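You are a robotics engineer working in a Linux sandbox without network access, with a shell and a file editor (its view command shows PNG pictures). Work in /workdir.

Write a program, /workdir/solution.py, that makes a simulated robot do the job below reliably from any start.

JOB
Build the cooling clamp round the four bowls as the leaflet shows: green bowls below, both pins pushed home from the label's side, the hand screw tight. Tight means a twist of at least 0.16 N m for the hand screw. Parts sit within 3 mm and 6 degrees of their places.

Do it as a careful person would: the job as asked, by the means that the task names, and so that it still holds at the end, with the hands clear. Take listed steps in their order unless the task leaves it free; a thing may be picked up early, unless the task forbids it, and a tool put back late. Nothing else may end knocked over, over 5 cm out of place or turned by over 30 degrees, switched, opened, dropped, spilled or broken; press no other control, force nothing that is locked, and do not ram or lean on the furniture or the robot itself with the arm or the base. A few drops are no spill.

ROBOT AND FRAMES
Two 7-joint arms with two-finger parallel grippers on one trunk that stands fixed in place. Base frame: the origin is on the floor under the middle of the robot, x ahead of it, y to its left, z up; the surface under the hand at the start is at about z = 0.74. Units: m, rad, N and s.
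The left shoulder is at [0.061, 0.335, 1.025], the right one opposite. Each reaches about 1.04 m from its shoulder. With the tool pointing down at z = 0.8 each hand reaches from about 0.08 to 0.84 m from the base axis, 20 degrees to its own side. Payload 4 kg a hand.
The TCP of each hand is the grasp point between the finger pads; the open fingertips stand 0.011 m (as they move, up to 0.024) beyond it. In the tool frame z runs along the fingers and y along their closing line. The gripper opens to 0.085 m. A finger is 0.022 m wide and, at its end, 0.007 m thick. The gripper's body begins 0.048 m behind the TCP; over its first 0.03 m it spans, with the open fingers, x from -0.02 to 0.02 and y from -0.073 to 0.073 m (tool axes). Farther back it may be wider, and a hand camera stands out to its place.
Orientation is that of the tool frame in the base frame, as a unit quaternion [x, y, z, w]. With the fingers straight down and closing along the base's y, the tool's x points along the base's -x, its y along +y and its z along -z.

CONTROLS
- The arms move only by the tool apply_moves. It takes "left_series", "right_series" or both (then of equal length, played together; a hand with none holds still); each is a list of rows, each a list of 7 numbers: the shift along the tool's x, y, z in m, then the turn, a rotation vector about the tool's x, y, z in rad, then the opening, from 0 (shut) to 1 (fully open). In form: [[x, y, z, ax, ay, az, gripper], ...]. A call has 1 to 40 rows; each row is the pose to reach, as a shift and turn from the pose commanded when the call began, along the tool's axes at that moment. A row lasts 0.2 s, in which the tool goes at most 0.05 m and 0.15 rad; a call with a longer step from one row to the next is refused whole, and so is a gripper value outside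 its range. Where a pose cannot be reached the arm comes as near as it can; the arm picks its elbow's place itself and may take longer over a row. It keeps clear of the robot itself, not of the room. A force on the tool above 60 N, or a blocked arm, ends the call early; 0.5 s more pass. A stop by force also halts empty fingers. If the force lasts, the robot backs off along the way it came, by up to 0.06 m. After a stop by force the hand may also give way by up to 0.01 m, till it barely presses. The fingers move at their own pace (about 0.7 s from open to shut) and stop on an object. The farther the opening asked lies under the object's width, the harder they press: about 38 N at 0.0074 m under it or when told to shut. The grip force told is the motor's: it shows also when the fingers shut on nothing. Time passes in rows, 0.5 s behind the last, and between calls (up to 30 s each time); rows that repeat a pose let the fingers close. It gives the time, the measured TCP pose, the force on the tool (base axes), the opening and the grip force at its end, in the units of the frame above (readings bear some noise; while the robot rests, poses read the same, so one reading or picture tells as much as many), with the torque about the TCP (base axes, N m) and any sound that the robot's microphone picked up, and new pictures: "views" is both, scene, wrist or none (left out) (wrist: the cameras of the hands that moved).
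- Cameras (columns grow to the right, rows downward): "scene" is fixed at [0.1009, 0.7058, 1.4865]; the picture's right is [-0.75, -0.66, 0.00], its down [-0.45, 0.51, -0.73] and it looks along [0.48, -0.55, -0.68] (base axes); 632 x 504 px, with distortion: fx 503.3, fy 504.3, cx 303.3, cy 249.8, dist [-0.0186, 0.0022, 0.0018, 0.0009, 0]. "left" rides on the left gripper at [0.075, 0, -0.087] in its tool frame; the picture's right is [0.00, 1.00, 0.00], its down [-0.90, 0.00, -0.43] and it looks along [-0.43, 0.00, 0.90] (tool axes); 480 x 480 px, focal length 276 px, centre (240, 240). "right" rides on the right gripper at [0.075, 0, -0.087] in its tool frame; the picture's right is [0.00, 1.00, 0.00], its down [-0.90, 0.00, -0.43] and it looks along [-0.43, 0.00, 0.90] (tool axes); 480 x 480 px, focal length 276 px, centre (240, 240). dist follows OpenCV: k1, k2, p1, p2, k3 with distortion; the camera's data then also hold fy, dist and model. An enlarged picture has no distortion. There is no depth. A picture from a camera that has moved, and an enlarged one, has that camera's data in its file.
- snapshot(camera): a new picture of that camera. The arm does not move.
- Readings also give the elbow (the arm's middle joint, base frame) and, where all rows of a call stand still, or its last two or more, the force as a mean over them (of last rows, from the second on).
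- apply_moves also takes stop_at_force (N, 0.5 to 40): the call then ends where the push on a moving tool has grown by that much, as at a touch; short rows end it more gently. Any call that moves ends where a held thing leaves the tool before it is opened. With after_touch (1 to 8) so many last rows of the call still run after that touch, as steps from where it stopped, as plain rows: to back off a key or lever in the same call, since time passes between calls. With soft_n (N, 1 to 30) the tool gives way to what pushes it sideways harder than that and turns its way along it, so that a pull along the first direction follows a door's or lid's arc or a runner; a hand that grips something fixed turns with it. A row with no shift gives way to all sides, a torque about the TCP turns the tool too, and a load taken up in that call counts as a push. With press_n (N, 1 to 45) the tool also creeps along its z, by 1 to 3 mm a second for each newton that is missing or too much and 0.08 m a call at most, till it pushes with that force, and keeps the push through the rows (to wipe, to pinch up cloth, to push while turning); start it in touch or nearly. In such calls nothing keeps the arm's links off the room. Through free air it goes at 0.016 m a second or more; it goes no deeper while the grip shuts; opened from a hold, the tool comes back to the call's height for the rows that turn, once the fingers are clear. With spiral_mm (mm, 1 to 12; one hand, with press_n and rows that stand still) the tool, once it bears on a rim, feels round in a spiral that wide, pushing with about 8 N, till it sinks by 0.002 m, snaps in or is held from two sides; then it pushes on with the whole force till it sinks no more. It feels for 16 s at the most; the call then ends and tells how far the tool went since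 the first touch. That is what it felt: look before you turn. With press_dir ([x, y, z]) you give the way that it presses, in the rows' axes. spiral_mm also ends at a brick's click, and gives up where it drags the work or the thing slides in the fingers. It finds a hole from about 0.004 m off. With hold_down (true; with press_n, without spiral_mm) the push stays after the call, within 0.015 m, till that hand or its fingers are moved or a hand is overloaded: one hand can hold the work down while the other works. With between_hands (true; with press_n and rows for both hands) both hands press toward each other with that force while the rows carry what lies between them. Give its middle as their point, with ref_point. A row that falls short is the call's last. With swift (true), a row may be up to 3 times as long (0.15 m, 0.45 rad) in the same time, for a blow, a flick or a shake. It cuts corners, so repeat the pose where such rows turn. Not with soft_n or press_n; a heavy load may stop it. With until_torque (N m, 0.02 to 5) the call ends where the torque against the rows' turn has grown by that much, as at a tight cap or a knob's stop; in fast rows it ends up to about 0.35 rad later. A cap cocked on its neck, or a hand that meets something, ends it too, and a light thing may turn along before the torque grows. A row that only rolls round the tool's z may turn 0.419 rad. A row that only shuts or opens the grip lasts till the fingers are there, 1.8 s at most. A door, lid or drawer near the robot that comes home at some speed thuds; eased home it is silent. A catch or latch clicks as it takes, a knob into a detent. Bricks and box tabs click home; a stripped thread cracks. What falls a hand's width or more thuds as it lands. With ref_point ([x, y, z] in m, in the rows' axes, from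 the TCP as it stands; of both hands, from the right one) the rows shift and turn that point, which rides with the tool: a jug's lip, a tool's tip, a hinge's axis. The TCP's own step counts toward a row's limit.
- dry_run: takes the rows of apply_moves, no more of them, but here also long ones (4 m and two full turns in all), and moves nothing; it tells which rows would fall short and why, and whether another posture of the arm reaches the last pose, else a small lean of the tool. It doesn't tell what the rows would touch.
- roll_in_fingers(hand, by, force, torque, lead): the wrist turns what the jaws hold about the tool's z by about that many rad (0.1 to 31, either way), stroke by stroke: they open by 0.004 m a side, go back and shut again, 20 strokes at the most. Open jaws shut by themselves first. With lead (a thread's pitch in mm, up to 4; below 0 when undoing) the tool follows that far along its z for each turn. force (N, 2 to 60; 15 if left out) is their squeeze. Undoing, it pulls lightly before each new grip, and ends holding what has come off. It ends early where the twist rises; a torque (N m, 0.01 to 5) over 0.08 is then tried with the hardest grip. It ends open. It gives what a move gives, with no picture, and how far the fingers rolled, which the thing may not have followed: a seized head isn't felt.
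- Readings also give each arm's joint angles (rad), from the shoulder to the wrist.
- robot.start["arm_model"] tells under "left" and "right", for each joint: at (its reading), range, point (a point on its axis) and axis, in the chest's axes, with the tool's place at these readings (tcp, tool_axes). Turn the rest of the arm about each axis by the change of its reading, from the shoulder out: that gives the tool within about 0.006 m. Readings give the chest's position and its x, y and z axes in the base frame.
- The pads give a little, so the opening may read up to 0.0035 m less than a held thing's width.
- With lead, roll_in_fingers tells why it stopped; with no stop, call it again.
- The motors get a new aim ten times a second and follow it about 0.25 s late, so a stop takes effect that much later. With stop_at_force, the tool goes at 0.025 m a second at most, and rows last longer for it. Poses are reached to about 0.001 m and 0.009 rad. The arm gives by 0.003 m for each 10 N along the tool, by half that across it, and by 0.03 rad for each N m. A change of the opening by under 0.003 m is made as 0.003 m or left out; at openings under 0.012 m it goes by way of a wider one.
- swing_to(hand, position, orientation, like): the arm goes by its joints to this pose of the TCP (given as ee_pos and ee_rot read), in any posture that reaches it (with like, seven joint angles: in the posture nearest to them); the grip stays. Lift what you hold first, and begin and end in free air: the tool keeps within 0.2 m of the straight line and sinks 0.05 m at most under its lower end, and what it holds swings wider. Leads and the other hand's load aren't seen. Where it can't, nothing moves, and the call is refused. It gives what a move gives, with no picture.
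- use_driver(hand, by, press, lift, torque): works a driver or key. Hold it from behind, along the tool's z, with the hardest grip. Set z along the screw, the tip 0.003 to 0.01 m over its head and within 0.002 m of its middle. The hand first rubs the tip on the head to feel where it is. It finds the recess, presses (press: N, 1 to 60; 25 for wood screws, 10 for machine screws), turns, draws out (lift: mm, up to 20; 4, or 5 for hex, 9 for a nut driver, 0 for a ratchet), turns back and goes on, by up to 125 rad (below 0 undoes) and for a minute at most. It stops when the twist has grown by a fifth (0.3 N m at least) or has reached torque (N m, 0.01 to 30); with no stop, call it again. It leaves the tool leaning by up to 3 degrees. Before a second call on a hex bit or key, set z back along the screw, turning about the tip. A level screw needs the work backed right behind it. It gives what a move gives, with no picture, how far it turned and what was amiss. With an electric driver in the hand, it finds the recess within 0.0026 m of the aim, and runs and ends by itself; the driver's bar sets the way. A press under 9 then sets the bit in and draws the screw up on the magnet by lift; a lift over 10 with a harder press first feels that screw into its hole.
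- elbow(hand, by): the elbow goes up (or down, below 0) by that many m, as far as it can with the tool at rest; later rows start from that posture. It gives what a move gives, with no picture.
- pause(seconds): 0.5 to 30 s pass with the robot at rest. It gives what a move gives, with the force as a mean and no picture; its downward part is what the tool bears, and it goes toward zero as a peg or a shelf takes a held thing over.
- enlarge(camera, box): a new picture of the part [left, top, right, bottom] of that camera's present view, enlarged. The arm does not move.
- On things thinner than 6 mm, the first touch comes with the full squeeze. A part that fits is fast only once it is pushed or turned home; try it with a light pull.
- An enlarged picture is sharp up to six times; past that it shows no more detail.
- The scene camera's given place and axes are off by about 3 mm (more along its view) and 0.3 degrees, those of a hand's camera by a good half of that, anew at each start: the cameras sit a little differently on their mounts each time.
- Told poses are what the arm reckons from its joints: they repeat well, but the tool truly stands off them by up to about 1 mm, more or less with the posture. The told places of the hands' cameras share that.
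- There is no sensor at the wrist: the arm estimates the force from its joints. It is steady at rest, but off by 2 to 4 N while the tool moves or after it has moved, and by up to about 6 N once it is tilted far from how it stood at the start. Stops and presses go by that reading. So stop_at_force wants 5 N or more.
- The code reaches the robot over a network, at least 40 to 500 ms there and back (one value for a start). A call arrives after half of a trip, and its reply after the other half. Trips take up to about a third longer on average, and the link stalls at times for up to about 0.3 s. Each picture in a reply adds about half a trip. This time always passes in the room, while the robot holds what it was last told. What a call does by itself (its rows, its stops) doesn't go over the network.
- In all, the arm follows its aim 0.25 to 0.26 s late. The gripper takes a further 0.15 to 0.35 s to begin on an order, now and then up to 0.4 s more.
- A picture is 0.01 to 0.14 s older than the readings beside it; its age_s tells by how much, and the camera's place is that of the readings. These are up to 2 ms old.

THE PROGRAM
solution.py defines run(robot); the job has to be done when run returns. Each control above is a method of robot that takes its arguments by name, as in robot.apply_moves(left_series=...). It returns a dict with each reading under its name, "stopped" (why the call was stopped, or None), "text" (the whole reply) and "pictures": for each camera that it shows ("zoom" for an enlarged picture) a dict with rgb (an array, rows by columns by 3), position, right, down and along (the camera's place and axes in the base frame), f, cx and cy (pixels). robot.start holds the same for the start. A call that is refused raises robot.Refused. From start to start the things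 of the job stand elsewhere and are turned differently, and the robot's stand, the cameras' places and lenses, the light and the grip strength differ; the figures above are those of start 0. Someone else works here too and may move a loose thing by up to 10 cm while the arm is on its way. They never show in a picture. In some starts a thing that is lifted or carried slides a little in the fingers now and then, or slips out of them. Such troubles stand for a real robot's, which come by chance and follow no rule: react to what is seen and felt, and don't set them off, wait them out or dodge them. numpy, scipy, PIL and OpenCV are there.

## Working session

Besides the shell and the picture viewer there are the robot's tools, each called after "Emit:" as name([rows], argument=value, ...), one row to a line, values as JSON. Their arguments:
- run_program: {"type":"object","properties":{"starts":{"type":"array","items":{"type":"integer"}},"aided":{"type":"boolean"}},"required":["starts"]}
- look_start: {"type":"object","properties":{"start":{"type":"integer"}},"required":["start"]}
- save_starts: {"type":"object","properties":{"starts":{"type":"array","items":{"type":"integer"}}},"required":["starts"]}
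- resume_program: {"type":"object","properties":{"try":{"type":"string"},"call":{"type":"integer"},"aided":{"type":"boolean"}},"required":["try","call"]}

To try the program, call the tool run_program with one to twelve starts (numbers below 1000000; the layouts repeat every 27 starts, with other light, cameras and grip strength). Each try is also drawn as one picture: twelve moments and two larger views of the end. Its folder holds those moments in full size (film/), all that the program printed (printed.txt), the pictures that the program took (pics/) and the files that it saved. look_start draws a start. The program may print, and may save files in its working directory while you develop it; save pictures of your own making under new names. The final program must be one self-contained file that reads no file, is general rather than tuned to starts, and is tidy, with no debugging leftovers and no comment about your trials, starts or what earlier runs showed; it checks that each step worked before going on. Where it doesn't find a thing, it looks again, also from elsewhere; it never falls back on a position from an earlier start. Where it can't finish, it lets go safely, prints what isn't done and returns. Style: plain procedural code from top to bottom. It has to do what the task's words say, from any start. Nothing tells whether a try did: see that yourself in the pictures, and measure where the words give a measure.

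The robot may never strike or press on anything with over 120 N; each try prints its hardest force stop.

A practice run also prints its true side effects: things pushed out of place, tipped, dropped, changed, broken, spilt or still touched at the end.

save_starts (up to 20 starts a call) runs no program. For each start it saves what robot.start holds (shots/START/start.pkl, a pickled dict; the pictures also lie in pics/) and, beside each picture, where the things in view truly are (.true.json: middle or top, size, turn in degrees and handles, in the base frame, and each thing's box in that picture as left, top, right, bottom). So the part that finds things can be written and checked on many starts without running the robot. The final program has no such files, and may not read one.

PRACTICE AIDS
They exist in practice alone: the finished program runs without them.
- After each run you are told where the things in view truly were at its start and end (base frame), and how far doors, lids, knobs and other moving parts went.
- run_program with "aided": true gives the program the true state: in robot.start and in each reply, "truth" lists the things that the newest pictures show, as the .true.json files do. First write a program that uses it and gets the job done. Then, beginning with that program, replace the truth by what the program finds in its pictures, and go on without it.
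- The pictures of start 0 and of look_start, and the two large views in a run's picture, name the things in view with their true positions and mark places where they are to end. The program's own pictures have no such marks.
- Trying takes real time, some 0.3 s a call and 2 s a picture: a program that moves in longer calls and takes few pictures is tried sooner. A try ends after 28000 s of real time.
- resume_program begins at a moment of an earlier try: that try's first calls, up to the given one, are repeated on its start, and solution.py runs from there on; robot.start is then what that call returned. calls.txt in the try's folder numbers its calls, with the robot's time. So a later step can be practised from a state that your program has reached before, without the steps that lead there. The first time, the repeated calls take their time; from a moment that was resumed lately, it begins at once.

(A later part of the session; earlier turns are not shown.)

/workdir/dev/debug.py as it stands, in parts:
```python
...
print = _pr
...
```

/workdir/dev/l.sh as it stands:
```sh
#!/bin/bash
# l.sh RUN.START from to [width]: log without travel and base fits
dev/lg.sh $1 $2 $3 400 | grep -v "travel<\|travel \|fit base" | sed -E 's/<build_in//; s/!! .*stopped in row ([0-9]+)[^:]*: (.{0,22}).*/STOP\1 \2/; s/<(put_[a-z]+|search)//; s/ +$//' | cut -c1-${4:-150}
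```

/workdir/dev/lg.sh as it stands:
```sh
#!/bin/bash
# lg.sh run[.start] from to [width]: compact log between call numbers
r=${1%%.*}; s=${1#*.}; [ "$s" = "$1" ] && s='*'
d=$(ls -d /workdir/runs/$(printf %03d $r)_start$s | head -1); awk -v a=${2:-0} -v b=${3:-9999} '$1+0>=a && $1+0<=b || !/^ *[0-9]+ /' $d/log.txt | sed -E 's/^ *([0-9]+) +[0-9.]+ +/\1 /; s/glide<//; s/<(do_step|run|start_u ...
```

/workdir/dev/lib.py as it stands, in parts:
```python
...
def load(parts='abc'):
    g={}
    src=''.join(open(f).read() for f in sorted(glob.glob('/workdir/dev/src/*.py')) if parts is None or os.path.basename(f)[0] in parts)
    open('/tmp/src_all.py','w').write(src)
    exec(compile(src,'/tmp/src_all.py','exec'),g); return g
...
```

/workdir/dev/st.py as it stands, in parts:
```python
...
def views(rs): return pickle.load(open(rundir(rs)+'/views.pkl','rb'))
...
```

```bash
cd /workdir; grep -h -o "sound[^]]*" runs/028_start*/log.txt | sort | uniq -c | head; grep -h -i "click" runs/028_start*/log.txt | cut -c1-250 | head -5; for s in 108 109 110 111 112 113 115 116 117 118 119; do echo "--- $s"; awk '/===== pin 1/,/===== hand screw/' runs/028_start$s/log.txt | grep -A1 "squeeze<drive_pin<press_home" | grep -v "^--" | awk 'NR%4==1||NR%4==2' | sed -E 's/squeeze<drive_pin<press_home//; s/yaw [0-9]+//; s/gap.*//' | paste - - | cut -c1-170;  awk '/===== pin 1/,/===== hand screw/' runs/028_start$s/log.txt | grep "fit base fit_base<update_base<inspect\|fit pin measure<inspect" | sed -E 's/.*(fit [a-z]+).*(sup [0-9.]+).*(err.*)/\1 \2 \3/' | awk '$4>0.7'; done
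```

```text
--- 108
389  758.8 L  13 [572.1 -67.6 866.5]  F [28.6 -8.8 -5.0] 	389  758.8 R (both) [495.2 -69.0 879.9] F [-36.3 -4.4 7.4] 
446  876.1 L  10 [560.6 138.6 865.1]  F [20.9 -1.2 -2.2] 	446  876.1 R (both) [508.7 136.2 882.2] F [-9.8 -1.5 0.0] 
fit base sup 0.96 err [-2.3 1.3 0.4] truth [546 31 815] y-90 t0
fit pin sup 0.90 err [-1.1 1.5 2.1] truth [545 -71 862] y-90 t4
--- 109
397  646.2 L  13 [572.4 -17.5 867.4]  F [29.4 -7.6 -8.4] 	397  646.2 R (both) [496.0 -18.2 880.9] F [-35.1 -6.0 8.3] 
453  747.5 L  13 [573.1 188.8 864.6]  F [27.9 -3.5 -5.2] 	453  747.5 R (both) [489.8 189.0 880.6] F [-33.1 -10.5 7.2] 
476  802.4 L  12 [574.5 189.6 865.7]  F [28.6 -5.2 -7.2] 	476  802.4 R (both) [493.8 192.6 881.9] F [-33.9 -9.9 9.2] 
498  856.9 L  11 [575.5 192.3 866.2]  F [27.6 -3.3 -4.1] 	498  856.9 R (both) [498.5 194.2 881.2] F [-31.0 -5.9 5.6] 
fit base sup 0.95 err [1.1 0.5 1.3] truth [546 81 815] y-90 t0
fit pin sup 0.94 err [1.0 0.5 2.2] truth [545 -21 862] y-91 t4
fit base sup 0.92 err [1.5 0.4 -0.0] truth [547 84 815] y-90 t0
fit pin sup 0.90 err [0.7 0.4 1.4] truth [541 186 862] y-89 t5
fit base sup 0.97 err [0.6 0.4 0.3] truth [548 86 815] y-91 t0
fit pin sup 0.90 err [0.2 0.6 1.7] truth [544 188 862] y-90 t4
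fit base sup 0.98 err [1.2 0.6 0.2] truth [548 88 815] y-91 t0
fit pin sup 0.90 err [1.0 0.4 2.0] truth [548 190 862] y-91 t5
--- 110
410  658.3 L  13 [573.9 -15.5 866.7]  F [26.1 -7.4 -6.5] 	410  658.3 R (both) [498.2 -19.0 880.7] F [-32.6 -2.8 6.5] 
471  762.4 L  13 [572.1 187.8 866.9]  F [28.8 -6.7 -6.1] 	471  762.4 R (both) [495.6 187.2 880.3] F [-28.8 -4.0 4.4] 
fit base sup 0.94 err [-0.3 0.6 1.1] truth [547 82 815] y-89 t0
fit pin sup 0.96 err [0.2 0.6 1.9] truth [547 -20 862] y-88 t1
fit base sup 0.96 err [0.3 0.4 -0.0] truth [547 84 815] y-89 t0
fit pin sup 0.90 err [0.2 0.0 2.2] truth [545 186 862] y-90 t4
--- 111
440  825.7 L  14 [574.5 85.0 867.0]  F [31.9 -9.1 -6.8] 	440  825.7 R (both) [497.8 84.1 879.3] F [-27.3 -8.5 6.0] 
497  940.2 L  14 [573.7 288.7 865.9]  F [31.5 -3.1 -7.3] 	497  940.2 R (both) [496.3 289.4 880.2] F [-25.0 -7.2 5.4] 
fit base sup 0.97 err [-0.0 -0.1 0.4] truth [549 184 815] y-90 t0
fit pin sup 0.94 err [0.3 -0.0 2.1] truth [547 82 862] y-91 t7
fit base sup 0.92 err [-0.2 0.7 0.4] truth [547 185 815] y-90 t0
fit pin sup 0.88 err [0.2 0.7 2.3] truth [546 287 862] y-90 t9
fit pin sup 0.88 err [-0.3 0.7 -0.5] truth [546 287 862] y-90 t9
--- 112
403  697.6 L  13 [571.3 31.8 867.0]  F [29.3 -5.7 -6.0] 	403  697.6 R (both) [495.0 31.3 879.0] F [-35.7 -4.3 7.6] 
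459  804.0 L  15 [575.2 237.8 865.0]  F [30.8 -5.5 -5.3] 	459  804.0 R (both) [484.2 242.4 879.4] F [-34.5 -8.0 6.9] 
fit base sup 0.93 err [0.9 -0.3 0.3] truth [545 131 815] y-90 t0
fit pin sup 0.96 err [0.4 -0.0 1.2] truth [544 29 862] y-90 t4
fit base sup 0.91 err [-0.6 -0.0 0.1] truth [546 134 815] y-90 t0
fit pin sup 0.94 err [0.2 -0.3 1.8] truth [544 236 862] y-88 t4
--- 113
378  709.5 L  13 [571.5 -19.2 866.7]  F [28.3 -7.7 -6.2] 	378  709.5 R (both) [495.7 -20.0 880.2] F [-37.9 -3.8 9.7] 
434  825.1 L  13 [570.5 184.5 867.0]  F [31.2 -7.2 -6.5] 	434  825.1 R (both) [494.4 186.7 879.9] F [-29.6 -6.9 3.3] 
fit base sup 0.91 err [0.9 0.2 -0.2] truth [545 80 815] y-90 t0
fit pin sup 0.94 err [0.2 -0.5 1.6] truth [545 -21 862] y-89 t4
fit base sup 0.97 err [-0.2 -0.3 -0.1] truth [545 81 815] y-90 t0
fit pin sup 0.96 err [0.1 -0.5 1.4] truth [544 183 862] y-89 t2
--- 115
407  841.0 L  13 [572.3 -17.6 866.7]  F [29.4 -7.7 -8.8] 	407  841.0 R (both) [496.4 -19.4 880.1] F [-35.7 -4.1 8.7] 
465  967.9 L  13 [570.7 187.3 866.8]  F [32.2 -3.5 -6.5] 	465  967.9 R (both) [494.6 186.8 880.0] F [-33.8 -10.8 7.7] 
fit base sup 0.96 err [-0.0 1.3 0.3] truth [546 81 815] y-90 t0
fit pin sup 0.96 err [-0.1 1.4 1.9] truth [546 -21 862] y-89 t3
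fit base sup 0.98 err [-0.2 0.9 0.6] truth [546 82 815] y-90 t0
fit pin sup 0.90 err [-0.0 0.7 2.5] truth [544 184 862] y-90 t3
--- 116
376  611.7 L  13 [572.0 81.2 867.6]  F [32.5 -6.1 -7.4] 	376  611.7 R (both) [494.6 80.7 879.9] F [-35.5 -6.7 7.5] 
432  714.8 L  14 [574.4 285.7 865.0]  F [28.4 -2.5 -9.0] 	432  714.8 R (both) [487.7 288.8 879.9] F [-35.6 -9.3 8.0] 
456  774.0 L  13 [573.7 288.6 866.0]  F [28.9 -3.1 -5.4] 	456  774.0 R (both) [496.7 288.7 875.1] F [-26.0 -5.8 -0.2] 
fit base sup 0.95 err [-0.8 0.1 0.4] truth [545 180 815] y-90 t0
fit pin sup 0.92 err [-0.4 0.2 1.4] truth [544 78 862] y-90 t3
fit base sup 0.95 err [-0.8 -0.2 -0.5] truth [546 183 815] y-91 t0
fit pin sup 0.86 err [-0.4 -0.2 1.6] truth [538 285 861] y-90 t10
fit pin sup 0.82 err [-1.0 -0.1 -1.6] truth [538 285 861] y-90 t10
fit base sup 0.93 err [-1.7 -0.2 -0.1] truth [546 186 815] y-91 t0
fit pin sup 0.94 err [-0.6 -0.1 -0.6] truth [546 288 862] y-93 t19
--- 117
404  619.0 L  13 [572.1 -18.9 867.2]  F [30.0 -8.3 -5.0] 	404  619.0 R (both) [496.7 -20.0 879.6] F [-35.8 -1.6 5.0] 
462  721.9 L  13 [573.8 186.5 866.7]  F [32.0 -5.8 -6.9] 	462  721.9 R (both) [491.5 188.1 880.1] F [-34.0 -8.4 5.7] 
fit base sup 0.95 err [0.9 -1.1 -0.3] truth [546 81 815] y-90 t0
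fit pin sup 0.94 err [1.5 -0.8 2.1] truth [545 -21 862] y-90 t3
fit base sup 0.96 err [0.8 -0.4 1.1] truth [546 84 815] y-90 t0
fit pin sup 0.90 err [0.6 -0.5 2.3] truth [545 186 862] y-90 t4
--- 118
403  716.4 L  13 [575.7 -17.3 867.4]  F [28.4 -3.3 -7.6] 	403  716.4 R (both) [499.1 -18.9 880.4] F [-31.9 -1.0 7.6] 
460  828.0 L  14 [571.4 187.3 867.9]  F [30.5 -5.0 -8.3] 	460  828.0 R (both) [495.4 186.7 880.1] F [-31.2 -8.1 5.2] 
fit base sup 0.94 err [0.7 -1.3 0.2] truth [547 83 815] y-89 t0
fit pin sup 0.94 err [0.9 -1.0 2.3] truth [547 -19 862] y-89 t3
fit base sup 0.99 err [0.1 -0.8 1.2] truth [547 83 815] y-89 t0
fit pin sup 0.94 err [0.9 -1.0 2.3] truth [544 185 862] y-90 t3
--- 119
447  875.1 L  13 [572.3 -18.1 867.3]  F [31.0 -6.8 -6.3] 	447  875.1 R (both) [495.5 -19.6 878.6] F [-37.1 -4.4 7.4] 
503  994.7 L  13 [571.0 185.9 867.4]  F [31.6 -4.7 -5.8] 	503  994.7 R (both) [493.8 186.2 881.2] F [-30.8 -7.6 3.8] 
fit base sup 0.93 err [-1.5 -0.1 0.3] truth [546 81 815] y-90 t0
fit pin sup 0.94 err [-0.6 0.0 2.2] truth [545 -21 862] y-89 t4
fit base sup 0.98 err [-1.1 -0.0 0.7] truth [546 82 815] y-90 t0
fit pin sup 0.96 err [-1.1 -0.3 2.1] truth [544 184 862] y-89 t3
```

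```bash
cd /workdir; for s in 111 119; do echo "--- $s"; n=$(grep -n "does not show how" runs/028_start$s/log.txt | head -1 | cut -d' ' -f1 | cut -d: -f2); grep "PRINT\|=====" runs/028_start$s/log.txt | grep -B1 -A3 "does not" | head -6; done; dev/l.sh 28.119 228 300 200 | grep -v "fit_load\|take_stock" | head -60
```

```text
--- 111
207  382.9 ===== bowl 3
224  413.7 PRINT Trying again: it does not show how the gold bowl sits in the fingers.
228  417.7 PRINT Trying again: it does not show how the gold bowl sits in the fingers.
232  421.7 PRINT Trying again: it does not show how the gold bowl sits in the fingers.
284  524.0 ===== result bowl 3 True
284  524.0 ===== bowl 4
--- 119
143  265.2 ===== bowl 1
162  305.8 PRINT Trying again: it does not show how the green bowl sits in the fingers.
166  310.3 PRINT Trying again: it does not show how the green bowl sits in the fingers.
170  314.8 PRINT Trying again: it does not show how the green bowl sits in the fingers.
220  421.5 ===== result bowl 1 True
220  421.5 ===== bowl 2
228 fit green bowl measure<fetch v [80] sup 0.86 moved [-0.2 0 -0.7] 0.7deg tilt 1.5 err [0.9 0.8 -0.4] truth [759 473 769] y-134 t0
228 fit green bowl measure<fetch v [79, 80] sup 0.88 moved [-0.3 -0.4 0] 0.2deg tilt 1.3 err [0.5 0.4 -0.3] truth [759 473 769] y-134 t0
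229 L fetch 4 [671.2 441.1 810.2] yaw 110 F [1.4 0.8 0] gap 25.3/0
230 L settle<fetch 2 [676.8 443.2 805.6] yaw 110 F [0.6 0.3 0.6] gap 25.3/0
231 L fetch 10 [699.9 451.7 784.3] yaw 110 F [0.5 -0.6 -0.6] gap 25.3/0
232 L set_gap<fetch 4 [700.5 451.8 785.1] yaw 110 F [0.5 1.5 1.1] gap 9.2/37
233 L lift 7 [700 451.6 824] yaw 110 F [0 0.6 -0.5] gap 9.2/37
239 L settle 4 [483.4 70 852.5] yaw 100 F [0.7 1.7 -0.6] gap 9.2/37
240 L settle 2 [485.2 69.1 853.4] yaw 101 F [0.3 0.7 -2.4] gap 9.2/37
242 L settle 2 [483.5 69.9 850.6] yaw 101 F [0.5 0.4 -1.7] gap 9.2/37
243 L settle 2 [484.5 70.4 851.1] yaw 101 F [0.3 0.4 -2] gap 9.2/37
244 L lower 17 [483.7 69 820.6] yaw 101 F [0.9 0.7 -0.4] gap 9.2/36
245 L set_gap<let_go 4 [483.7 69.1 820.7] yaw 101 F [0.9 0.6 -0.2] gap 23.5/0
246 L let_go 6 [449.7 62.8 840.2] yaw 101 F [0.9 0.6 -0.8] gap 23.5/0
247 L put_bowl 2 [449.3 63.1 865.3] yaw 101 F [1.8 0.8 -1.1] gap 23.5/0
248 dry ['left hand would fall short: row 3 (row 3: joint 6, 7 at its end (1 is at the shoulder); short by 0.04 m and 0 rad; another posture of the arm reaches the last pose)']
249 dry ['left hand would fall short: row 2, 3 (row 2: joint 7 at its end (1 is at the shoulder); short by 0.064 m and 0.506 rad; another posture of the arm reaches the last pose)']
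250 dry ['left hand would fall short: row 2, 3, 4, 5 (row 2: joint 7 at its end (1 is at the shoulder); short by 0.036 m and 0.419 rad; another posture of the arm reaches the last pose)']
251 dry ['left hand would fall short: row 2, 3, 4, 5, 6 (row 2: joint 7 at its end (1 is at the shoulder); short by 0.024 m and 0.367 rad; another posture of the arm reaches the last pose)']
257 fit green bowl measure<inspect v [85] sup 0.96 moved [-2.9 -0.4 3.2] 5.2deg tilt 5.2 err [1 0.3 -0.8] truth [540 80 787] y-145 t5
257 ===== result bowl 2 True
257 ===== bowl 3
260 fit gold bowl measure v [87] sup 1.00 moved [0.4 -0.4 1.7] 0.7deg tilt 0.7 err [0.5 -0 -0.4] truth [702 297 769] y-90 t0
265 fit gold bowl measure<fetch v [89] sup 1.00 moved [-0.4 0.4 -0.4] 1.5deg tilt 1.1 err [0.5 0.2 -0.7] truth [702 297 769] y-90 t0
265 fit gold bowl measure<fetch v [88, 89] sup 1.00 moved [0.3 -0.2 -0.1] 0.1deg tilt 1.1 err [0.8 -0.1 -0.8] truth [702 297 769] y-90 t0
266 L fetch 4 [621.4 343.5 810.5] yaw 60 F [1.1 1.6 0.3] gap 25.5/0
267 L settle<fetch 2 [627 340.6 804.6] yaw 60 F [0.7 -0.5 -0.2] gap 25.5/0
268 L fetch 9 [648.4 329.6 783.8] yaw 60 F [0.7 1.9 -1.4] gap 25.5/0
269 L set_gap<fetch 4 [648.1 329.1 784.9] yaw 60 F [0.9 -0.2 1.7] gap 9.2/37
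270 L lift 7 [648.2 329.2 824.6] yaw 60 F [0.9 -0.5 -3.4] gap 9.2/37
275 L settle 4 [482.6 69.3 854.1] yaw 100 F [0.9 -0.3 -0.5] gap 9.2/36
276 L settle 2 [483.3 69.6 854.5] yaw 100 F [0.1 -0.1 -0.1] gap 9.2/36
278 L settle 2 [484.1 68.7 851.8] yaw 100 F [0 1.1 -1] gap 9.2/36
279 L lower 14 [483.7 69.2 825.8] yaw 100 F [1.4 0.2 -0.1] gap 9.2/37
280 L set_gap<let_go 4 [483.7 69.2 826] yaw 100 F [1.5 0.1 0.4] gap 22.7/0
281 L let_go 6 [449.7 62.7 846.5] yaw 100 F [0.6 2.3 -2] gap 22.7/0
282 L put_bowl 2 [449 62.6 870.9] yaw 100 F [1.3 -0.3 -0.7] gap 22.7/0
283 dry ['left hand would fall short: row 3 (row 3: joint 6, 7 at its end (1 is at the shoulder); short by 0.04 m and 0.017 rad; another posture of the arm reaches the last pose)']
284 dry ['left hand would fall short: row 1, 2, 3 (row 1: joint 7 at its end (1 is at the shoulder); short by 0.005 m and 0.035 rad; another posture of the arm reaches the last pose)']
285 dry ['left hand would fall short: row 2, 3, 4, 5 (row 2: joint 7 at its end (1 is at the shoulder); short by 0.036 m and 0.419 rad; another posture of the arm reaches the last pose)']
286 dry ['left hand would fall short: row 2, 3, 4, 5, 6 (row 2: joint 7 at its end (1 is at the shoulder); short by 0.026 m and 0.401 rad; another posture of the arm reaches the last pose)']
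292 fit gold bowl measure<inspect v [94] sup 1.00 moved [-2.7 -0.2 0] 3.4deg tilt 3.4 err [0.5 -0 -0.8] truth [541 80 788] y-57 t0
292 ===== result bowl 3 True
292 ===== bowl 4
295 fit gold bowl measure v [96] sup 0.99 moved [2.2 -1.7 3.5] 1.7deg tilt 2 err [1.2 -0.5 -0.9] truth [538 514 769] y127 t0
300 fit gold bowl measure<fetch v [98] sup 1.00 moved [-1.4 0.7 1.1] 2.7deg tilt 0.8 err [0.5 0.2 0.2] truth [538 514 769] y127 t0
300 fit gold bowl measure<fetch v [97, 98] sup 1.00 moved [0.1 -0.2 -0.2] tilt 0.7 err [0.6 0 0.1] truth [538 514 769] y127 t0
```

```bash
cd /workdir; dev/l.sh 28.119 143 220 170 | grep -v "fit_load\|take_stock\|dry" | head -60; grep "^162" runs/028_start119/log.txt | head -4 | cut -c1-200;  dev/l.sh 28.111 207 250 170 | grep -v "fit_load\|take_stock\|dry" | head -40; grep "^224" runs/028_start111/log.txt | head -4 | cut -c1-200
```

```text
143 fit rod measure<inspect v [55] sup 0.97 moved [-0.4 0.3 -0.3] 0.1deg tilt 0.1 err [0.3 -0.7 -0.1] truth [493 29 799] y-90 t0
143 ===== result rod 4 True
143 ===== bowl 1
147 fit green bowl measure v [57] sup 0.94 moved [0.6 0.3 -0.6] 0.8deg tilt 0.8 err [1.1 -1.1 -1.2] truth [538 297 769] y-90 t0
152 fit green bowl measure<fetch v [59] sup 0.93 moved [-0.2 0.4 0.8] 0.2deg tilt 0.7 err [0.9 -0.6 -0.4] truth [538 297 769] y-90 t0
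152 fit green bowl measure<fetch v [58, 59] sup 0.93 moved [0.1 -0.2 0] 0.1deg tilt 0.7 err [1 -0.8 -0.4] truth [538 297 769] y-90 t0
153 L fetch 4 [492.6 377 812] yaw 30 F [2.4 2.3 -0.6] gap 25.3/0
154 L settle<fetch 2 [495.3 371.3 806.1] yaw 30 F [0.9 2.1 -2] gap 25.3/0
155 L fetch 9 [506.9 351.4 784.7] yaw 30 F [-0.1 1.8 -1.8] gap 25.3/0
156 L set_gap<fetch 4 [507.1 350.7 785.9] yaw 30 F [0.1 1.1 1.9] gap 10.7/37
157 L lift 7 [507 351.5 824.2] yaw 30 F [2.1 0.6 -1.9] gap 8.5/36
162 PRINT Trying again: it does not show how the green bowl sits in the fingers.
166 PRINT Trying again: it does not show how the green bowl sits in the fingers.
170 PRINT Trying again: it does not show how the green bowl sits in the fingers.
174 L lower<set_down 18 [488.6 359.3 799.3] yaw 30 F [-1.4 1.7 1.7] gap 8.5/37  STOP10 the force on the tool
175 L set_gap<let_go<set_down 4 [488.6 359.3 799.3] yaw 30 F [-0.5 1.2 -0.7] gap 22.7/0
176 L let_go<set_down 6 [473.1 385.1 835.3] yaw 30 F [0.8 0.2 -1.8] gap 23.2/0
182 fit green bowl measure<survey v [68] sup 0.93 moved [-0.2 0.1 -0.8] 0.7deg tilt 0.9 err [1.3 -1.3 -1.6] truth [563 355 769] y-92 t0
182 fit green bowl measure<survey v [68] sup 0.93 moved [0.4 -0.1 0.7] 2.7deg tilt 1.9 err [1 -1.1 -0.9] truth [563 355 769] y-92 t0
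185 fit green bowl measure<survey v [68, 69] sup 0.97 moved [-0.2 0.3 -0.3] 1.6deg tilt 0.4 err [1.2 -1 -1.2] truth [563 355 769] y-92 t0
185 fit green bowl measure<survey v [68, 69] sup 0.97 moved [-0 -0 -0] tilt 0.4 err [1.2 -1 -1.2] truth [563 355 769] y-92 t0
185 fit green bowl measure<survey v [68, 69] sup 0.69 moved [-0.5 0.5 -0.7] 2.2deg tilt 28.7 err [0.6 -1.6 -1.9] truth [563 355 769] y-92 t0
185 fit green bowl measure<survey v [68, 69] sup 0.69 moved [-0 -0 0] 0.1deg tilt 28.7 err [0.6 -1.6 -1.9] truth [563 355 769] y-92 t0
185 fit green bowl measure<survey v [68, 69] sup 0.97 moved [-0.2 0.3 -0.3] 0.4deg tilt 0.4 err [1.2 -1 -1.2] truth [563 355 769] y-92 t0
185 fit green bowl measure<survey v [68, 69] sup 0.97 moved [-0 0 -0] tilt 0.4 err [1.2 -1 -1.2] truth [563 355 769] y-92 t0
191 fit green bowl measure<fetch v [71] sup 1.00 moved [0.6 -0.3 0.5] 1.9deg tilt 1.6 err [2.2 -1.6 -0.2] truth [563 355 769] y-92 t0
191 fit green bowl measure<fetch v [70, 71] sup 0.99 moved [-0.5 0.2 0.2] 0.2deg tilt 1.4 err [1.7 -1.4 -0.1] truth [563 355 769] y-92 t0
192 L fetch 4 [492.6 413.8 810.6] yaw 50 F [0.6 1.9 -1.7] gap 25.3/0
193 L settle<fetch 2 [497.6 409.9 805.3] yaw 50 F [1.6 0.7 -0.8] gap 25.3/0
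194 L fetch 9 [515.7 394.5 784.7] yaw 50 F [2.5 1.6 -2.1] gap 25.3/0
195 L set_gap<fetch 4 [515.8 394.3 785.1] yaw 50 F [1.8 2.5 0.5] gap 8.5/37
196 L lift 7 [516.2 394.7 824.5] yaw 50 F [1.7 1.8 -1.1] gap 8.5/36
202 L settle 4 [483.5 67.8 852.9] yaw 100 F [2 0.9 -0.4] gap 8.5/37
203 L settle 2 [483.8 67.1 853.3] yaw 100 F [1.3 0.1 -0.6] gap 8.5/37
205 L settle 2 [484.2 66.6 850.5] yaw 100 F [1.4 0.9 -0.5] gap 8.5/37
206 L settle 2 [485.2 67.3 851.1] yaw 100 F [1.8 1.7 0.2] gap 8.5/37
207 L lower 27 [484.7 67.3 799.7] yaw 100 F [1.1 0.1 -0.8] gap 8.5/37
208 L set_gap<let_go 4 [484.7 67.3 799.8] yaw 100 F [1.1 -0.1 -0.8] gap 22.7/0
209 L let_go 6 [450.9 60.1 820.2] yaw 100 F [0.2 0.1 -0.5] gap 22.7/0
210 L put_bowl 2 [450.3 60 845] yaw 100 F [1.7 -0.2 -0.1] gap 22.7/0
220 fit green bowl measure<inspect v [76] sup 0.96 moved [-0.2 -0.7 -1.5] 1.5deg tilt 1.5 err [0.7 0.3 -1.9] truth [544 79 779] y-41 t0
220 ===== result bowl 1 True
220 ===== bowl 2
162  305.8    fit green bowl fit_load<measure_load<hover<put_bowl v [61] sup 0.32 moved [-0.3 -0.2 -1.5] 1.1deg tilt 1.3 err [22.3 -44.6 -4.7] truth [522 124 868] y-30 t33
162  305.8    fit green bowl fit_load<measure_load<hover<put_bowl v [61] sup 0.34 moved [-1.0 0.7 -0.9] 2.7deg tilt 2.5 err [21.5 -43.2 -4.1] truth [522 124 868] y-30 t33
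162  305.8    fit green bowl fit_load<measure_load<hover<put_bowl v [61] sup 0.37 moved [-1.3 7.2 0.9] 8.0deg tilt 5.4 err [21.5 -35.7 -2.3] truth [522 124 868] y-30 t33
162  305.8    fit green bowl fit_load<measure_load<hover<put_bowl v [61] sup 0.33 moved [1.4 -2.1 2.8] 3.1deg tilt 15.6 err [13.8 -29.1 6.8] truth [522 124 868] y-30 t33
207 fit green bowl measure<inspect v [72] sup 0.96 moved [1.6 -0.5 -1.4] 3.5deg tilt 3.5 err [0.5 0.2 -1.1] truth [548 180 783] y-34 t0
207 ===== result bowl 2 True
207 ===== bowl 3
210 fit gold bowl measure v [74] sup 1.00 moved [-1.1 -1.1 1.8] 1.1deg tilt 0.7 err [1.9 1.1 0.8] truth [702 397 769] y-90 t0
215 fit gold bowl measure<fetch v [76] sup 0.94 moved [-1.3 -0.4 -0.4] 1.3deg tilt 1.2 err [0.9 0.5 0.4] truth [702 397 769] y-90 t0
215 fit gold bowl measure<fetch v [75, 76] sup 0.99 moved [0.2 0.1 -0.2] 0.1deg tilt 1.3 err [1.1 0.6 0.2] truth [702 397 769] y-90 t0
216 L fetch 4 [614.9 429.3 810.8] yaw 70 F [-2.6 -0.1 -0.2] gap 25.6/0
217 L settle<fetch 2 [620.4 427.7 805.8] yaw 70 F [-3.1 -0.5 0.7] gap 25.6/0
218 L fetch 10 [643.9 419.4 784.8] yaw 70 F [-4.4 -0.3 1.3] gap 25.6/0
219 L set_gap<fetch 4 [644.3 419.1 785.5] yaw 70 F [-3.8 -0.9 1.8] gap 8.8/20
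220 L lift 7 [643.6 419.4 824.8] yaw 70 F [-3.5 -0.2 -0.2] gap 3.6/16
224 PRINT Trying again: it does not show how the gold bowl sits in the fingers.
228 PRINT Trying again: it does not show how the gold bowl sits in the fingers.
232 PRINT Trying again: it does not show how the gold bowl sits in the fingers.
236 L lower<set_down 18 [481.3 453.7 808.6] yaw 40 F [-2.9 -0.4 1.9] gap 5.3/18  STOP4 the force on the tool
237 L set_gap<let_go<set_down 4 [481.6 453.6 808.3] yaw 40 F [-1.5 -0.8 0.3] gap 18.9/0
238 L let_go<set_down 6 [461.7 476.2 844.1] yaw 40 F [-2.2 -1.1 -1.2] gap 18.9/0
244 fit gold bowl measure<survey v [85] sup 0.72 moved [-0.6 4.9 -5.1] 7.6deg tilt 15.2 err [-3.6 2.9 -15.5] truth [551 461 786] y-135 t32
244 fit gold bowl measure<survey v [85] sup 0.75 moved [-0.1 0.1 0.4] 1.7deg tilt 14.5 err [-3.6 2.6 -15.2] truth [551 461 786] y-135 t32
247 fit gold bowl measure<survey v [85, 86] sup 0.44 moved [-0.2 -0.2 -1.5] 4.5deg tilt 15.6 err [-3.7 3.6 -16.6] truth [551 461 786] y-135 t32
247 fit gold bowl measure<survey v [85, 86] sup 0.45 moved [-0.2 -0 -0.3] 0.6deg tilt 15.2 err [-3.8 3.6 -16.9] truth [551 461 786] y-135 t32
247 fit gold bowl measure<survey v [85, 86] sup 0.49 moved [-1.3 -1.6 6.5] 5.0deg tilt 32.1 err [-4.2 1.1 -8.2] truth [551 461 786] y-135 t32
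247 fit gold bowl measure<survey v [85, 86] sup 0.51 moved [0.1 -0.3 0.2] 0.6deg tilt 32.6 err [-4.1 0.9 -8] truth [551 461 786] y-135 t32
247 fit gold bowl measure<survey v [85, 86] sup 0.42 moved [4.3 1.5 -4] 12.2deg tilt 12.2 err [6.4 6.4 -19.3] truth [551 461 786] y-135 t32
247 fit gold bowl measure<survey v [85, 86] sup 0.40 moved [-0.5 -1.1 1.3] 5.2deg tilt 17.3 err [6.3 6.6 -17.7] truth [551 461 786] y-135 t32
224  413.7    fit gold bowl fit_load<measure_load<hover<put_bowl v [78] sup 0.23 moved [0.1 -0.5 -0.7] 0.9deg tilt 0.9 err [20.8 -51.1 7.5] truth [525 227 856] y-88 t30
224  413.7    fit gold bowl fit_load<measure_load<hover<put_bowl v [78] sup 0.24 moved [0.1 0.1 -1.2] 1.7deg tilt 1.7 err [20.6 -50.4 7.0] truth [525 227 856] y-88 t30
224  413.7    fit gold bowl fit_load<measure_load<hover<put_bowl v [78] sup 0.37 moved [1.0 3.5 -14.5] 16.2deg tilt 16.3 err [17.6 -47.5 -5.7] truth [525 227 856] y-88 t30
224  413.7    fit gold bowl fit_load<measure_load<hover<put_bowl v [78] sup 0.20 moved [-0.2 0.9 -0.0] 0.8deg tilt 15.5 err [9.7 -32.7 15.2] truth [525 227 856] y-88 t30
```

```bash
cd /workdir; cat dev/t_drift.py; python3 dev/t_drift.py '028_start*'; awk '/===== former/,/===== result former/' runs/028_start113/log.txt | grep -v "take_stock\|travel" | cut -c1-190 | tail -32
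```

```text
import sys,glob,pickle,numpy as np
for d in sorted(sum([glob.glob(f'/workdir/runs/{a}') for a in sys.argv[1:]],[])):
    try: V=pickle.load(open(d+'/views.pkl','rb'))
    except Exception: continue
    out=[];last=None;seen=None
    for i,v in enumerate(V):
        T=v['truth'] or []
        if T is seen: continue
        seen=T
        b=[t for t in T if t['name']=='clamp base']
        if not b: continue
        c=np.array(b[0]['centre']); nb=len(v['state']['built'])
        if nb<8: continue
        B=sorted([np.array(t['centre']) for t in T if 'bowl' in t['name']],key=lambda p:p[2]); F=[np.array(t['centre']) for t in T if 'former' in t['name']]
        if not B or not F or np.hypot(*(F[0]-c)[:2])>.01 or F[0][2]>.815: continue
        s='top %s F %s'%(((B[-1]-c*[1,1,0])*1000).round(1).tolist(),((F[0]-c*[1,1,0])*1000).round(1).tolist())
        if s!=last: out.append(f"  {v['call']} n{nb} {v['who'].split('<')[1][:9]} {s}")
        last=s
    print(d.split('/')[-1]); print('\n'.join(out))
028_start108
  310 n8 inspect top [0.0, 0.0, 792.0] F [0.0, 0.0, 807.0]
  436 n11 look_past top [1.0, -1.0, 792.0] F [0.0, -1.0, 807.0]
  454 n11 inspect top [-2.0, -1.0, 791.0] F [0.0, -1.0, 806.0]
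  583 n11 take_stoc top [4.0, 0.0, 791.0] F [3.0, -2.0, 806.0]
028_start109
  318 n8 inspect top [0.0, 1.0, 792.0] F [-1.0, 2.0, 807.0]
  349 n9 inspect top [1.0, 1.0, 792.0] F [-1.0, 2.0, 807.0]
  387 n10 look_past top [1.0, 1.0, 792.0] F [0.0, 2.0, 807.0]
  405 n10 inspect top [0.0, 0.0, 792.0] F [-1.0, 1.0, 807.0]
  461 n11 inspect top [1.0, 0.0, 792.0] F [-1.0, 2.0, 807.0]
  484 n11 inspect top [0.0, 0.0, 792.0] F [-1.0, 1.0, 807.0]
  506 n11 inspect top [1.0, 0.0, 792.0] F [0.0, 1.0, 807.0]
  544 n12 inspect top [1.0, 0.0, 792.0] F [0.0, 2.0, 807.0]
  561 n12 inspect top [1.0, 1.0, 792.0] F [0.0, 2.0, 807.0]
028_start110
  331 n8 inspect top [-1.0, 1.0, 791.0] F [0.0, 1.0, 806.0]
  350 n9 look_past top [-1.0, 1.0, 791.0] F [0.0, 0.0, 806.0]
  401 n10 look_past top [-1.0, 1.0, 791.0] F [0.0, 1.0, 806.0]
  481 n11 inspect top [-1.0, 0.0, 791.0] F [0.0, 0.0, 806.0]
  528 n12 inspect top [-1.0, 1.0, 791.0] F [0.0, 0.0, 806.0]
028_start111
  360 n8 inspect top [1.0, 1.0, 791.0] F [0.0, 1.0, 806.0]
  448 n10 inspect top [1.0, 0.0, 791.0] F [0.0, 0.0, 806.0]
  487 n11 look_past top [1.0, 0.0, 791.0] F [1.0, 0.0, 806.0]
  560 n12 inspect top [1.0, 0.0, 791.0] F [1.0, 1.0, 806.0]
028_start112
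  321 n8 inspect top [0.0, 1.0, 791.0] F [0.0, 0.0, 806.0]
  411 n10 inspect top [1.0, 0.0, 791.0] F [0.0, 0.0, 806.0]
  468 n11 inspect top [0.0, 1.0, 791.0] F [0.0, 0.0, 806.0]
  513 n12 inspect top [0.0, 1.0, 791.0] F [0.0, 1.0, 806.0]
028_start113
  297 n8 inspect top [0.0, 1.0, 795.0] F [0.0, 0.0, 810.0]
  442 n11 inspect top [0.0, 0.0, 795.0] F [0.0, -1.0, 810.0]
  488 n12 inspect top [-2.0, -1.0, 794.0] F [-2.0, -2.0, 809.0]
028_start114
  326 n8 inspect top [0.0, -1.0, 791.0] F [-1.0, -1.0, 806.0]
028_start115
  324 n8 inspect top [0.0, 0.0, 793.0] F [0.0, -1.0, 808.0]
  355 n9 inspect top [0.0, 0.0, 792.0] F [0.0, -1.0, 808.0]
  415 n10 inspect top [0.0, 0.0, 793.0] F [0.0, 0.0, 808.0]
  450 n11 look_at_l top [0.0, 0.0, 792.0] F [0.0, 0.0, 808.0]
  473 n11 inspect top [0.0, -1.0, 792.0] F [0.0, -1.0, 807.0]
  519 n12 inspect top [0.0, 0.0, 792.0] F [0.0, -1.0, 807.0]
028_start116
  296 n8 inspect top [0.0, 0.0, 791.0] F [0.0, 0.0, 806.0]
  441 n11 inspect top [1.0, -1.0, 791.0] F [0.0, -1.0, 806.0]
  464 n11 inspect top [0.0, -1.0, 791.0] F [0.0, -1.0, 806.0]
028_start117
  326 n8 inspect top [0.0, 0.0, 792.0] F [1.0, 0.0, 807.0]
  412 n10 inspect top [0.0, 0.0, 791.0] F [0.0, 0.0, 807.0]
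  470 n11 inspect top [1.0, 0.0, 791.0] F [1.0, 0.0, 806.0]
028_start118
  323 n8 inspect top [0.0, 0.0, 792.0] F [-1.0, -1.0, 807.0]
  393 n10 look_past top [0.0, 0.0, 792.0] F [0.0, -1.0, 807.0]
  411 n10 inspect top [0.0, -1.0, 792.0] F [0.0, -1.0, 807.0]
  515 n12 inspect top [0.0, -1.0, 791.0] F [0.0, -2.0, 807.0]
028_start119
  365 n8 inspect top [1.0, 0.0, 791.0] F [0.0, -1.0, 806.0]
  511 n11 inspect top [1.0, -1.0, 791.0] F [0.0, -2.0, 806.0]
  557 n12 inspect top [1.0, 0.0, 791.0] F [0.0, -1.0, 806.0]
268  492.9    fit former measure<fetch<build_in<run v [91, 92] sup 0.96 moved [-0.2 -0.0 -0.3] 0.1deg tilt 0.4 err [0.5 0.1 0.1] truth [625 -170 780] y-90 t0
269  495.3 R glide<fetch<build_in 4 [616.4 -168.8 844.7] yaw 0 F [-0.3 0.6 0.4] gap 60.4/0  
270  496.5 R glide<settle<fetch 2 [618.6 -169.8 837.4] yaw 0 F [-0.4 0.5 1.0] gap 60.4/0  
271  497.8 R glide<settle<fetch 2 [618.7 -170.0 837.6] yaw -0 F [-0.1 0.9 0.9] gap 60.4/0  
272  500.6 R glide<fetch<build_in 10 [624.8 -170.2 805.7] yaw 0 F [0.0 1.3 0.7] gap 60.4/0  
273  502.9 R set_gap<fetch<build_in 4 [625.8 -170.1 807.7] yaw -0 F [0.7 1.3 2.7] gap 36.0/38  
274  505.1 R glide<lift<build_in 7 [625.0 -169.8 846.0] yaw -0 F [-0.3 0.4 -1.6] gap 36.0/38  
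277  510.3    fit base fit_base<update_base<hover<put_former v [93] sup 0.94 moved [0.6 0.7 0.3] 0.0deg tilt 0.0 err [0.3 0.3 -0.3] truth [545 80 815] y-90 t0
278  510.3    fit former fit_load<measure_load<hover<put_former v [94] sup 0.92 moved [1.1 -0.0 0.2] 0.2deg tilt 0.4 err [0.0 0.0 0.0] truth [545 80 856] y-90 t0
278  510.3    fit former fit_load<measure_load<hover<put_former v [94] sup 0.87 moved [1.4 -0.0 -0.1] 0.9deg tilt 0.9 err [-0.2 0.1 -0.3] truth [545 80 856] y-90 t0
279  513.0 R glide<settle<put_former 3 [544.7 79.5 863.3] yaw -0 F [-0.3 1.2 -0.8] gap 36.0/38  
280  514.3 R glide<settle<put_former 2 [545.2 80.6 862.8] yaw -0 F [0.0 0.9 -0.8] gap 36.0/38  
281  514.3    fit former fit_load<measure_load<put_former<build_in v [95] sup 0.92 moved [-0.0 -0.0 0.1] 0.1deg tilt 0.1 err [0.7 0.5 0.5] truth [545 80 835] y-90 t1
281  514.3    fit former fit_load<measure_load<put_former<build_in v [95] sup 0.92 moved [-0.0 -0.0 0.1] 0.1deg tilt 0.1 err [0.7 0.5 0.6] truth [545 80 835] y-90 t1
282  516.2 R glide<settle<put_former 2 [544.6 80.0 860.3] yaw -0 F [0.6 0.5 -1.3] gap 36.0/38  
283  517.5 R glide<settle<put_former 2 [544.4 79.9 858.7] yaw -0 F [0.6 0.8 -1.2] gap 36.0/38  
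284  521.7 R glide<lower<put_former 18 [544.5 80.8 837.6] yaw -0 F [-0.1 0.9 1.7] gap 36.0/38  !! ["stopped in row 17 (right hand): the force on the tool changed by as much as was asked; the
285  523.4 R glide<settle<put_former 4 [544.8 80.3 862.7] yaw -0 F [-1.2 0.9 -1.2] gap 36.0/38  
286  523.4    fit former fit_load<measure_load<put_former<build_in v [96] sup 0.92 moved [-0.2 -0.0 0.1] 0.5deg tilt 0.2 err [0.2 0.3 0.5] truth [545 80 835] y-90 t0
286  523.4    fit former fit_load<measure_load<put_former<build_in v [96] sup 0.95 moved [-0.4 -0.1 0.1] 1.0deg tilt 0.7 err [0.3 0.3 0.5] truth [545 80 835] y-90 t0
287  525.5 R glide<settle<put_former 3 [545.5 80.4 842.1] yaw -0 F [-0.9 0.7 -0.9] gap 36.0/38  
288  526.8 R glide<settle<put_former 2 [544.6 80.5 842.5] yaw 0 F [-0.7 0.8 -1.4] gap 36.0/38  
289  534.6 R glide<put_former<build_in 35 [544.4 75.1 842.1] yaw -0 F [-0.8 0.8 -1.0] gap 36.0/38  
290  542.3 R glide<put_former<build_in 34 [545.5 80.8 842.5] yaw -0 F [-0.7 1.0 -1.9] gap 36.0/38  
291  543.5 R glide<settle<put_former 2 [544.9 79.8 841.1] yaw -0 F [-0.5 0.7 -1.5] gap 36.0/38  
292  544.8 R glide<settle<put_former 2 [544.9 79.9 840.6] yaw 0 F [-0.3 0.6 -1.0] gap 36.0/38  
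293  546.8 R set_gap<let_go<put_former 4 [545.2 80.3 840.3] yaw 0 F [-0.8 0.6 0.1] gap 50.0/0  
294  548.9 R glide<let_go<put_former 6 [544.7 80.4 880.7] yaw 0 F [-0.4 0.8 -0.6] gap 50.0/0  
297  554.7    fit base fit_base<update_base<inspect<build_in v [97] sup 0.98 moved [0.1 -0.2 0.3] 0.1deg tilt 0.0 err [0.4 0.1 -0.1] truth [545 80 815] y-90 t0
298  554.7    fit former measure<inspect<build_in<run v [98] sup 1.00 moved [0.6 -0.3 1.5] 0.5deg tilt 0.5 err [0.6 -0.2 -0.6] truth [545 80 810] y-89 t0
298  554.7    fit gold bowl stack_offset<stack_centred<build_in<run v [98] sup 0.99 moved [-0.2 0.6 2.2] 0.0deg tilt 0.0 err [0.1 -0.3 -1.0] truth [545 81 795] y6 t0
298  554.7 ===== result former True
```

```bash
cd /workdir; cat > dev/t_yaw.py <<'E'
import sys,glob,pickle,numpy as np
for d in sorted(sum([glob.glob(f'/workdir/runs/{a}') for a in sys.argv[1:]],[])):
    try: V=pickle.load(open(d+'/views.pkl','rb'))
    except Exception: continue
    out=[];last=None;c=None
    for i,v in enumerate(V):
        T=v['truth'] or []
        b=[t for t in T if t['name']=='clamp base']
        if not b: continue
        c=np.array(b[0]['centre']); nb=len(v['state']['built'])
        B=sorted([t for t in T if 'bowl' in t['name'] and np.hypot(*(t['centre']-c)[:2])<.012 and t['centre'][2]<.81],key=lambda t:t['centre'][2])
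        if len(B)<min(4,nb-3) or len(B)<2: continue
        s=' '.join('%3d/%2d/t%d'%(t['centre'][2]*1000+.5,t['yaw']%30,t['tilt']) for t in B)
        if s!=last and (nb<9 or i>len(V)-3): out.append(f"  {v['call']} n{nb} {v['who'].split('<')[1][:9]:9s} {s}")
        last=s
    print(d.split('/')[-1]); print('\n'.join(out))
E
python3 dev/t_yaw.py '028_start*'
```

```text
028_start108
  205 n5 inspect   779/ 1/t0 783/ 0/t0
  237 n6 inspect   779/ 2/t0 783/ 2/t0 787/ 7/t0
  271 n7 inspect   779/ 2/t0 783/ 1/t0 787/ 6/t0 795/24/t5
  299 n8 look_at_l 779/ 2/t0 783/ 2/t0 787/ 5/t0 793/24/t0
  310 n8 inspect   779/10/t0 783/15/t0 787/18/t0 792/ 8/t0
028_start109
  211 n5 inspect   779/26/t0 783/25/t0
  246 n6 inspect   779/26/t0 783/26/t0 789/ 8/t0
  279 n7 inspect   779/27/t0 783/26/t0 789/ 8/t1 793/ 0/t1
  307 n8 look_at_l 779/26/t0 783/26/t0 789/ 7/t1 793/ 0/t1
  318 n8 inspect   779/ 2/t0 783/ 3/t0 788/13/t1 792/15/t1
  561 n12 inspect   779/ 1/t0 783/ 3/t0 788/10/t1 792/13/t1
028_start110
  207 n5 inspect   779/27/t0 784/ 7/t0
  242 n6 inspect   779/29/t0 784/ 7/t0 788/ 8/t0
  293 n7 inspect   779/29/t0 784/ 5/t0 788/ 6/t0 792/ 6/t0
  321 n8 look_at_l 779/ 0/t0 784/ 6/t0 788/ 7/t0 792/ 7/t0
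  331 n8 inspect   779/ 5/t0 783/10/t0 787/12/t0 791/15/t0
  528 n12 inspect   779/ 5/t0 783/10/t0 787/12/t0 791/15/t0
028_start111
  206 n5 inspect   779/21/t0 783/26/t0
  283 n6 inspect   779/22/t0 783/27/t0 787/27/t0
  323 n7 inspect   779/23/t0 783/27/t0 787/28/t0 792/27/t0
  351 n8 look_at_l 779/23/t0 783/27/t0 787/27/t0 792/27/t0
  360 n8 inspect   779/ 0/t0 783/ 5/t0 787/ 9/t0 791/12/t0
028_start112
  220 n5 inspect   779/29/t0 783/28/t0
  251 n6 inspect   779/29/t0 783/27/t0 787/26/t0
  284 n7 inspect   779/28/t0 783/27/t0 787/25/t0 792/25/t0
  312 n8 look_at_l 779/28/t0 783/27/t0 787/26/t0 792/26/t0
  321 n8 inspect   779/ 5/t0 783/ 8/t0 787/11/t0 791/13/t0
028_start113
  197 n5 inspect   779/ 7/t0 787/22/t5
  227 n6 inspect   779/ 6/t0 785/20/t0 792/ 8/t5
  258 n7 inspect   779/ 7/t0 785/21/t1 790/10/t1 797/26/t3
  286 n8 look_at_l 779/ 7/t0 784/21/t0 790/10/t1 795/27/t0
  297 n8 inspect   779/15/t0 784/29/t0 789/18/t0 795/ 6/t0
  488 n12 inspect   779/15/t0 784/28/t1 789/19/t0 794/ 8/t0
028_start114
  211 n5 inspect   779/10/t0 783/10/t0
  248 n6 inspect   779/ 9/t0 783/ 9/t0 787/ 8/t0
  286 n7 inspect   779/10/t0 783/ 9/t0 787/ 8/t0 792/ 8/t0
  326 n8 inspect   779/11/t0 783/12/t0 787/13/t0 791/14/t0
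028_start115
  212 n5 inspect   779/26/t0 783/26/t0
  249 n6 inspect   779/27/t0 783/27/t0 791/11/t5
  286 n7 inspect   779/27/t0 783/28/t0 789/11/t1 796/29/t4
  314 n8 look_at_l 779/28/t0 783/28/t0 789/10/t0 794/ 0/t0
  324 n8 inspect   779/ 2/t0 783/ 5/t0 788/18/t0 793/11/t0
028_start116
  198 n5 inspect   779/26/t0 783/27/t0
  228 n6 inspect   779/28/t0 783/29/t0 787/27/t0
  258 n7 inspect   779/29/t0 783/29/t0 787/28/t0 792/28/t0
  285 n8 look_at_l 779/29/t0 783/29/t0 787/29/t0 792/29/t0
  296 n8 inspect   779/ 3/t0 783/ 5/t0 787/ 6/t0 791/ 9/t0
028_start117
  214 n5 inspect   779/11/t0 786/25/t4
  258 n6 inspect   779/ 8/t0 784/27/t1 789/28/t1
  288 n7 inspect   779/ 7/t0 784/28/t0 788/29/t0 792/ 3/t0
  316 n8 look_at_l 779/ 7/t0 784/29/t0 788/29/t0 792/ 3/t0
  326 n8 inspect   779/15/t0 783/ 8/t0 788/12/t0 792/12/t0
  517 n12 inspect   779/15/t0 783/10/t0 787/13/t0 791/14/t0
028_start118
  212 n5 inspect   779/11/t0 783/11/t0
  249 n6 inspect   779/ 9/t0 783/ 9/t0 787/ 7/t0
  286 n7 inspect   779/ 9/t0 783/ 8/t0 787/ 7/t0 793/25/t1
  313 n8 look_at_l 779/ 7/t0 783/ 7/t0 787/ 6/t0 793/25/t1
  323 n8 inspect   779/14/t0 783/17/t0 787/20/t0 792/10/t0
  515 n12 inspect   779/15/t0 783/18/t0 787/21/t0 791/14/t0
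028_start119
  256 n5 inspect   779/23/t0 787/ 5/t5
  291 n6 inspect   779/25/t0 784/ 3/t0 788/ 3/t0
  327 n7 inspect   779/25/t0 783/ 2/t0 788/ 1/t0 792/24/t0
  355 n8 look_at_l 779/25/t0 783/ 0/t0 787/ 0/t0 792/24/t1
  365 n8 inspect   779/ 8/t0 783/13/t0 787/14/t0 791/15/t0
  557 n12 inspect   779/ 8/t0 783/13/t0 787/15/t0 791/15/t0
```

```bash
cd /workdir; grep "measure<search<build_in\|measure<inspect\|measure<fetch" runs/028_start113/log.txt | grep bowl | cut -c1-170
```

```text
140  252.4    fit green bowl measure<search<build_in<run v [54] sup 1.00 moved [-0.5 -0.6 -1.5] 1.6deg tilt 2.7 err [-1.0 1.6 -5.1] truth [493 313 769] y0 t0
145  263.6    fit green bowl measure<fetch<build_in<run v [56] sup 0.94 moved [-1.2 -1.5 4.4] 3.0deg tilt 0.4 err [-1.8 -0.5 -0.8] truth [493 313 769] y0 t0
145  263.6    fit green bowl measure<fetch<build_in<run v [55, 56] sup 0.97 moved [-0.0 0.3 0.1] 0.3deg tilt 0.1 err [-1.8 -0.2 -0.7] truth [493 313 769] y0 t0
168  307.6    fit green bowl measure<inspect<build_in<run v [61] sup 0.88 moved [0.7 0.6 -1.3] 1.5deg tilt 1.5 err [-0.4 -0.3 -1.4] truth [546 81 779] y70 t0
171  314.3    fit green bowl measure<search<build_in<run v [63] sup 0.96 moved [-1.7 -3.3 3.0] 1.3deg tilt 1.0 err [-0.2 -0.4 -1.3] truth [735 455 769] y4 t0
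176  323.9    fit green bowl measure<fetch<build_in<run v [65] sup 0.96 moved [0.2 0.2 0.2] 0.4deg tilt 0.6 err [0.0 -0.3 -1.1] truth [735 455 769] y4 t0
176  323.9    fit green bowl measure<fetch<build_in<run v [64, 65] sup 0.98 moved [-0.0 -0.0 -0.1] 0.0deg tilt 0.6 err [-0.0 -0.3 -1.1] truth [735 455 769] y4 t0
198  362.5    fit green bowl measure<inspect<build_in<run v [70] sup 0.90 moved [-1.5 -1.6 2.4] 2.1deg tilt 2.1 err [-0.7 0.9 -1.4] truth [544 77 787] y-8 t5
201  367.4    fit gold bowl measure<search<build_in<run v [72] sup 1.00 moved [-0.9 -1.0 2.2] 1.0deg tilt 0.4 err [-0.6 -0.4 -0.9] truth [702 297 769] y-90 t0
206  377.1    fit gold bowl measure<fetch<build_in<run v [74] sup 0.97 moved [-0.2 -0.1 -0.5] 1.3deg tilt 1.0 err [-0.5 -0.7 -1.3] truth [702 297 769] y-90 t0
206  377.1    fit gold bowl measure<fetch<build_in<run v [73, 74] sup 0.99 moved [0.1 0.1 -0.0] 0.0deg tilt 0.9 err [-0.5 -0.5 -1.3] truth [702 297 769] y-90 t0
228  415.2    fit gold bowl measure<inspect<build_in<run v [79] sup 0.93 moved [-3.1 -0.7 4.4] 4.3deg tilt 4.3 err [-0.1 0.0 -0.1] truth [541 79 792] y-52 t5
231  421.9    fit gold bowl measure<search<build_in<run v [81] sup 0.99 moved [-0.3 -0.2 1.1] 2.3deg tilt 2.9 err [-1.0 -0.1 -1.1] truth [541 498 769] y-50 t0
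236  431.6    fit gold bowl measure<fetch<build_in<run v [83] sup 0.94 moved [-0.0 -1.0 -0.1] 3.8deg tilt 1.0 err [0.0 -1.1 -1.2] truth [541 498 769] y-50 t0
236  431.6    fit gold bowl measure<fetch<build_in<run v [82, 83] sup 0.97 moved [-0.8 0.3 0.4] 0.4deg tilt 0.6 err [-0.8 -0.8 -0.8] truth [541 498 769] y-50 t0
259  473.4    fit gold bowl measure<inspect<build_in<run v [88] sup 0.97 moved [-0.3 0.4 5.3] 2.4deg tilt 2.4 err [-0.7 -0.3 -0.4] truth [545 81 797] y-4 t3
```

```bash
cd /workdir; python3 dev/views.py 28.113 54 56 61 72 74 81 raw=1 k=1.2 cols=3
```

```text
(no output)
```

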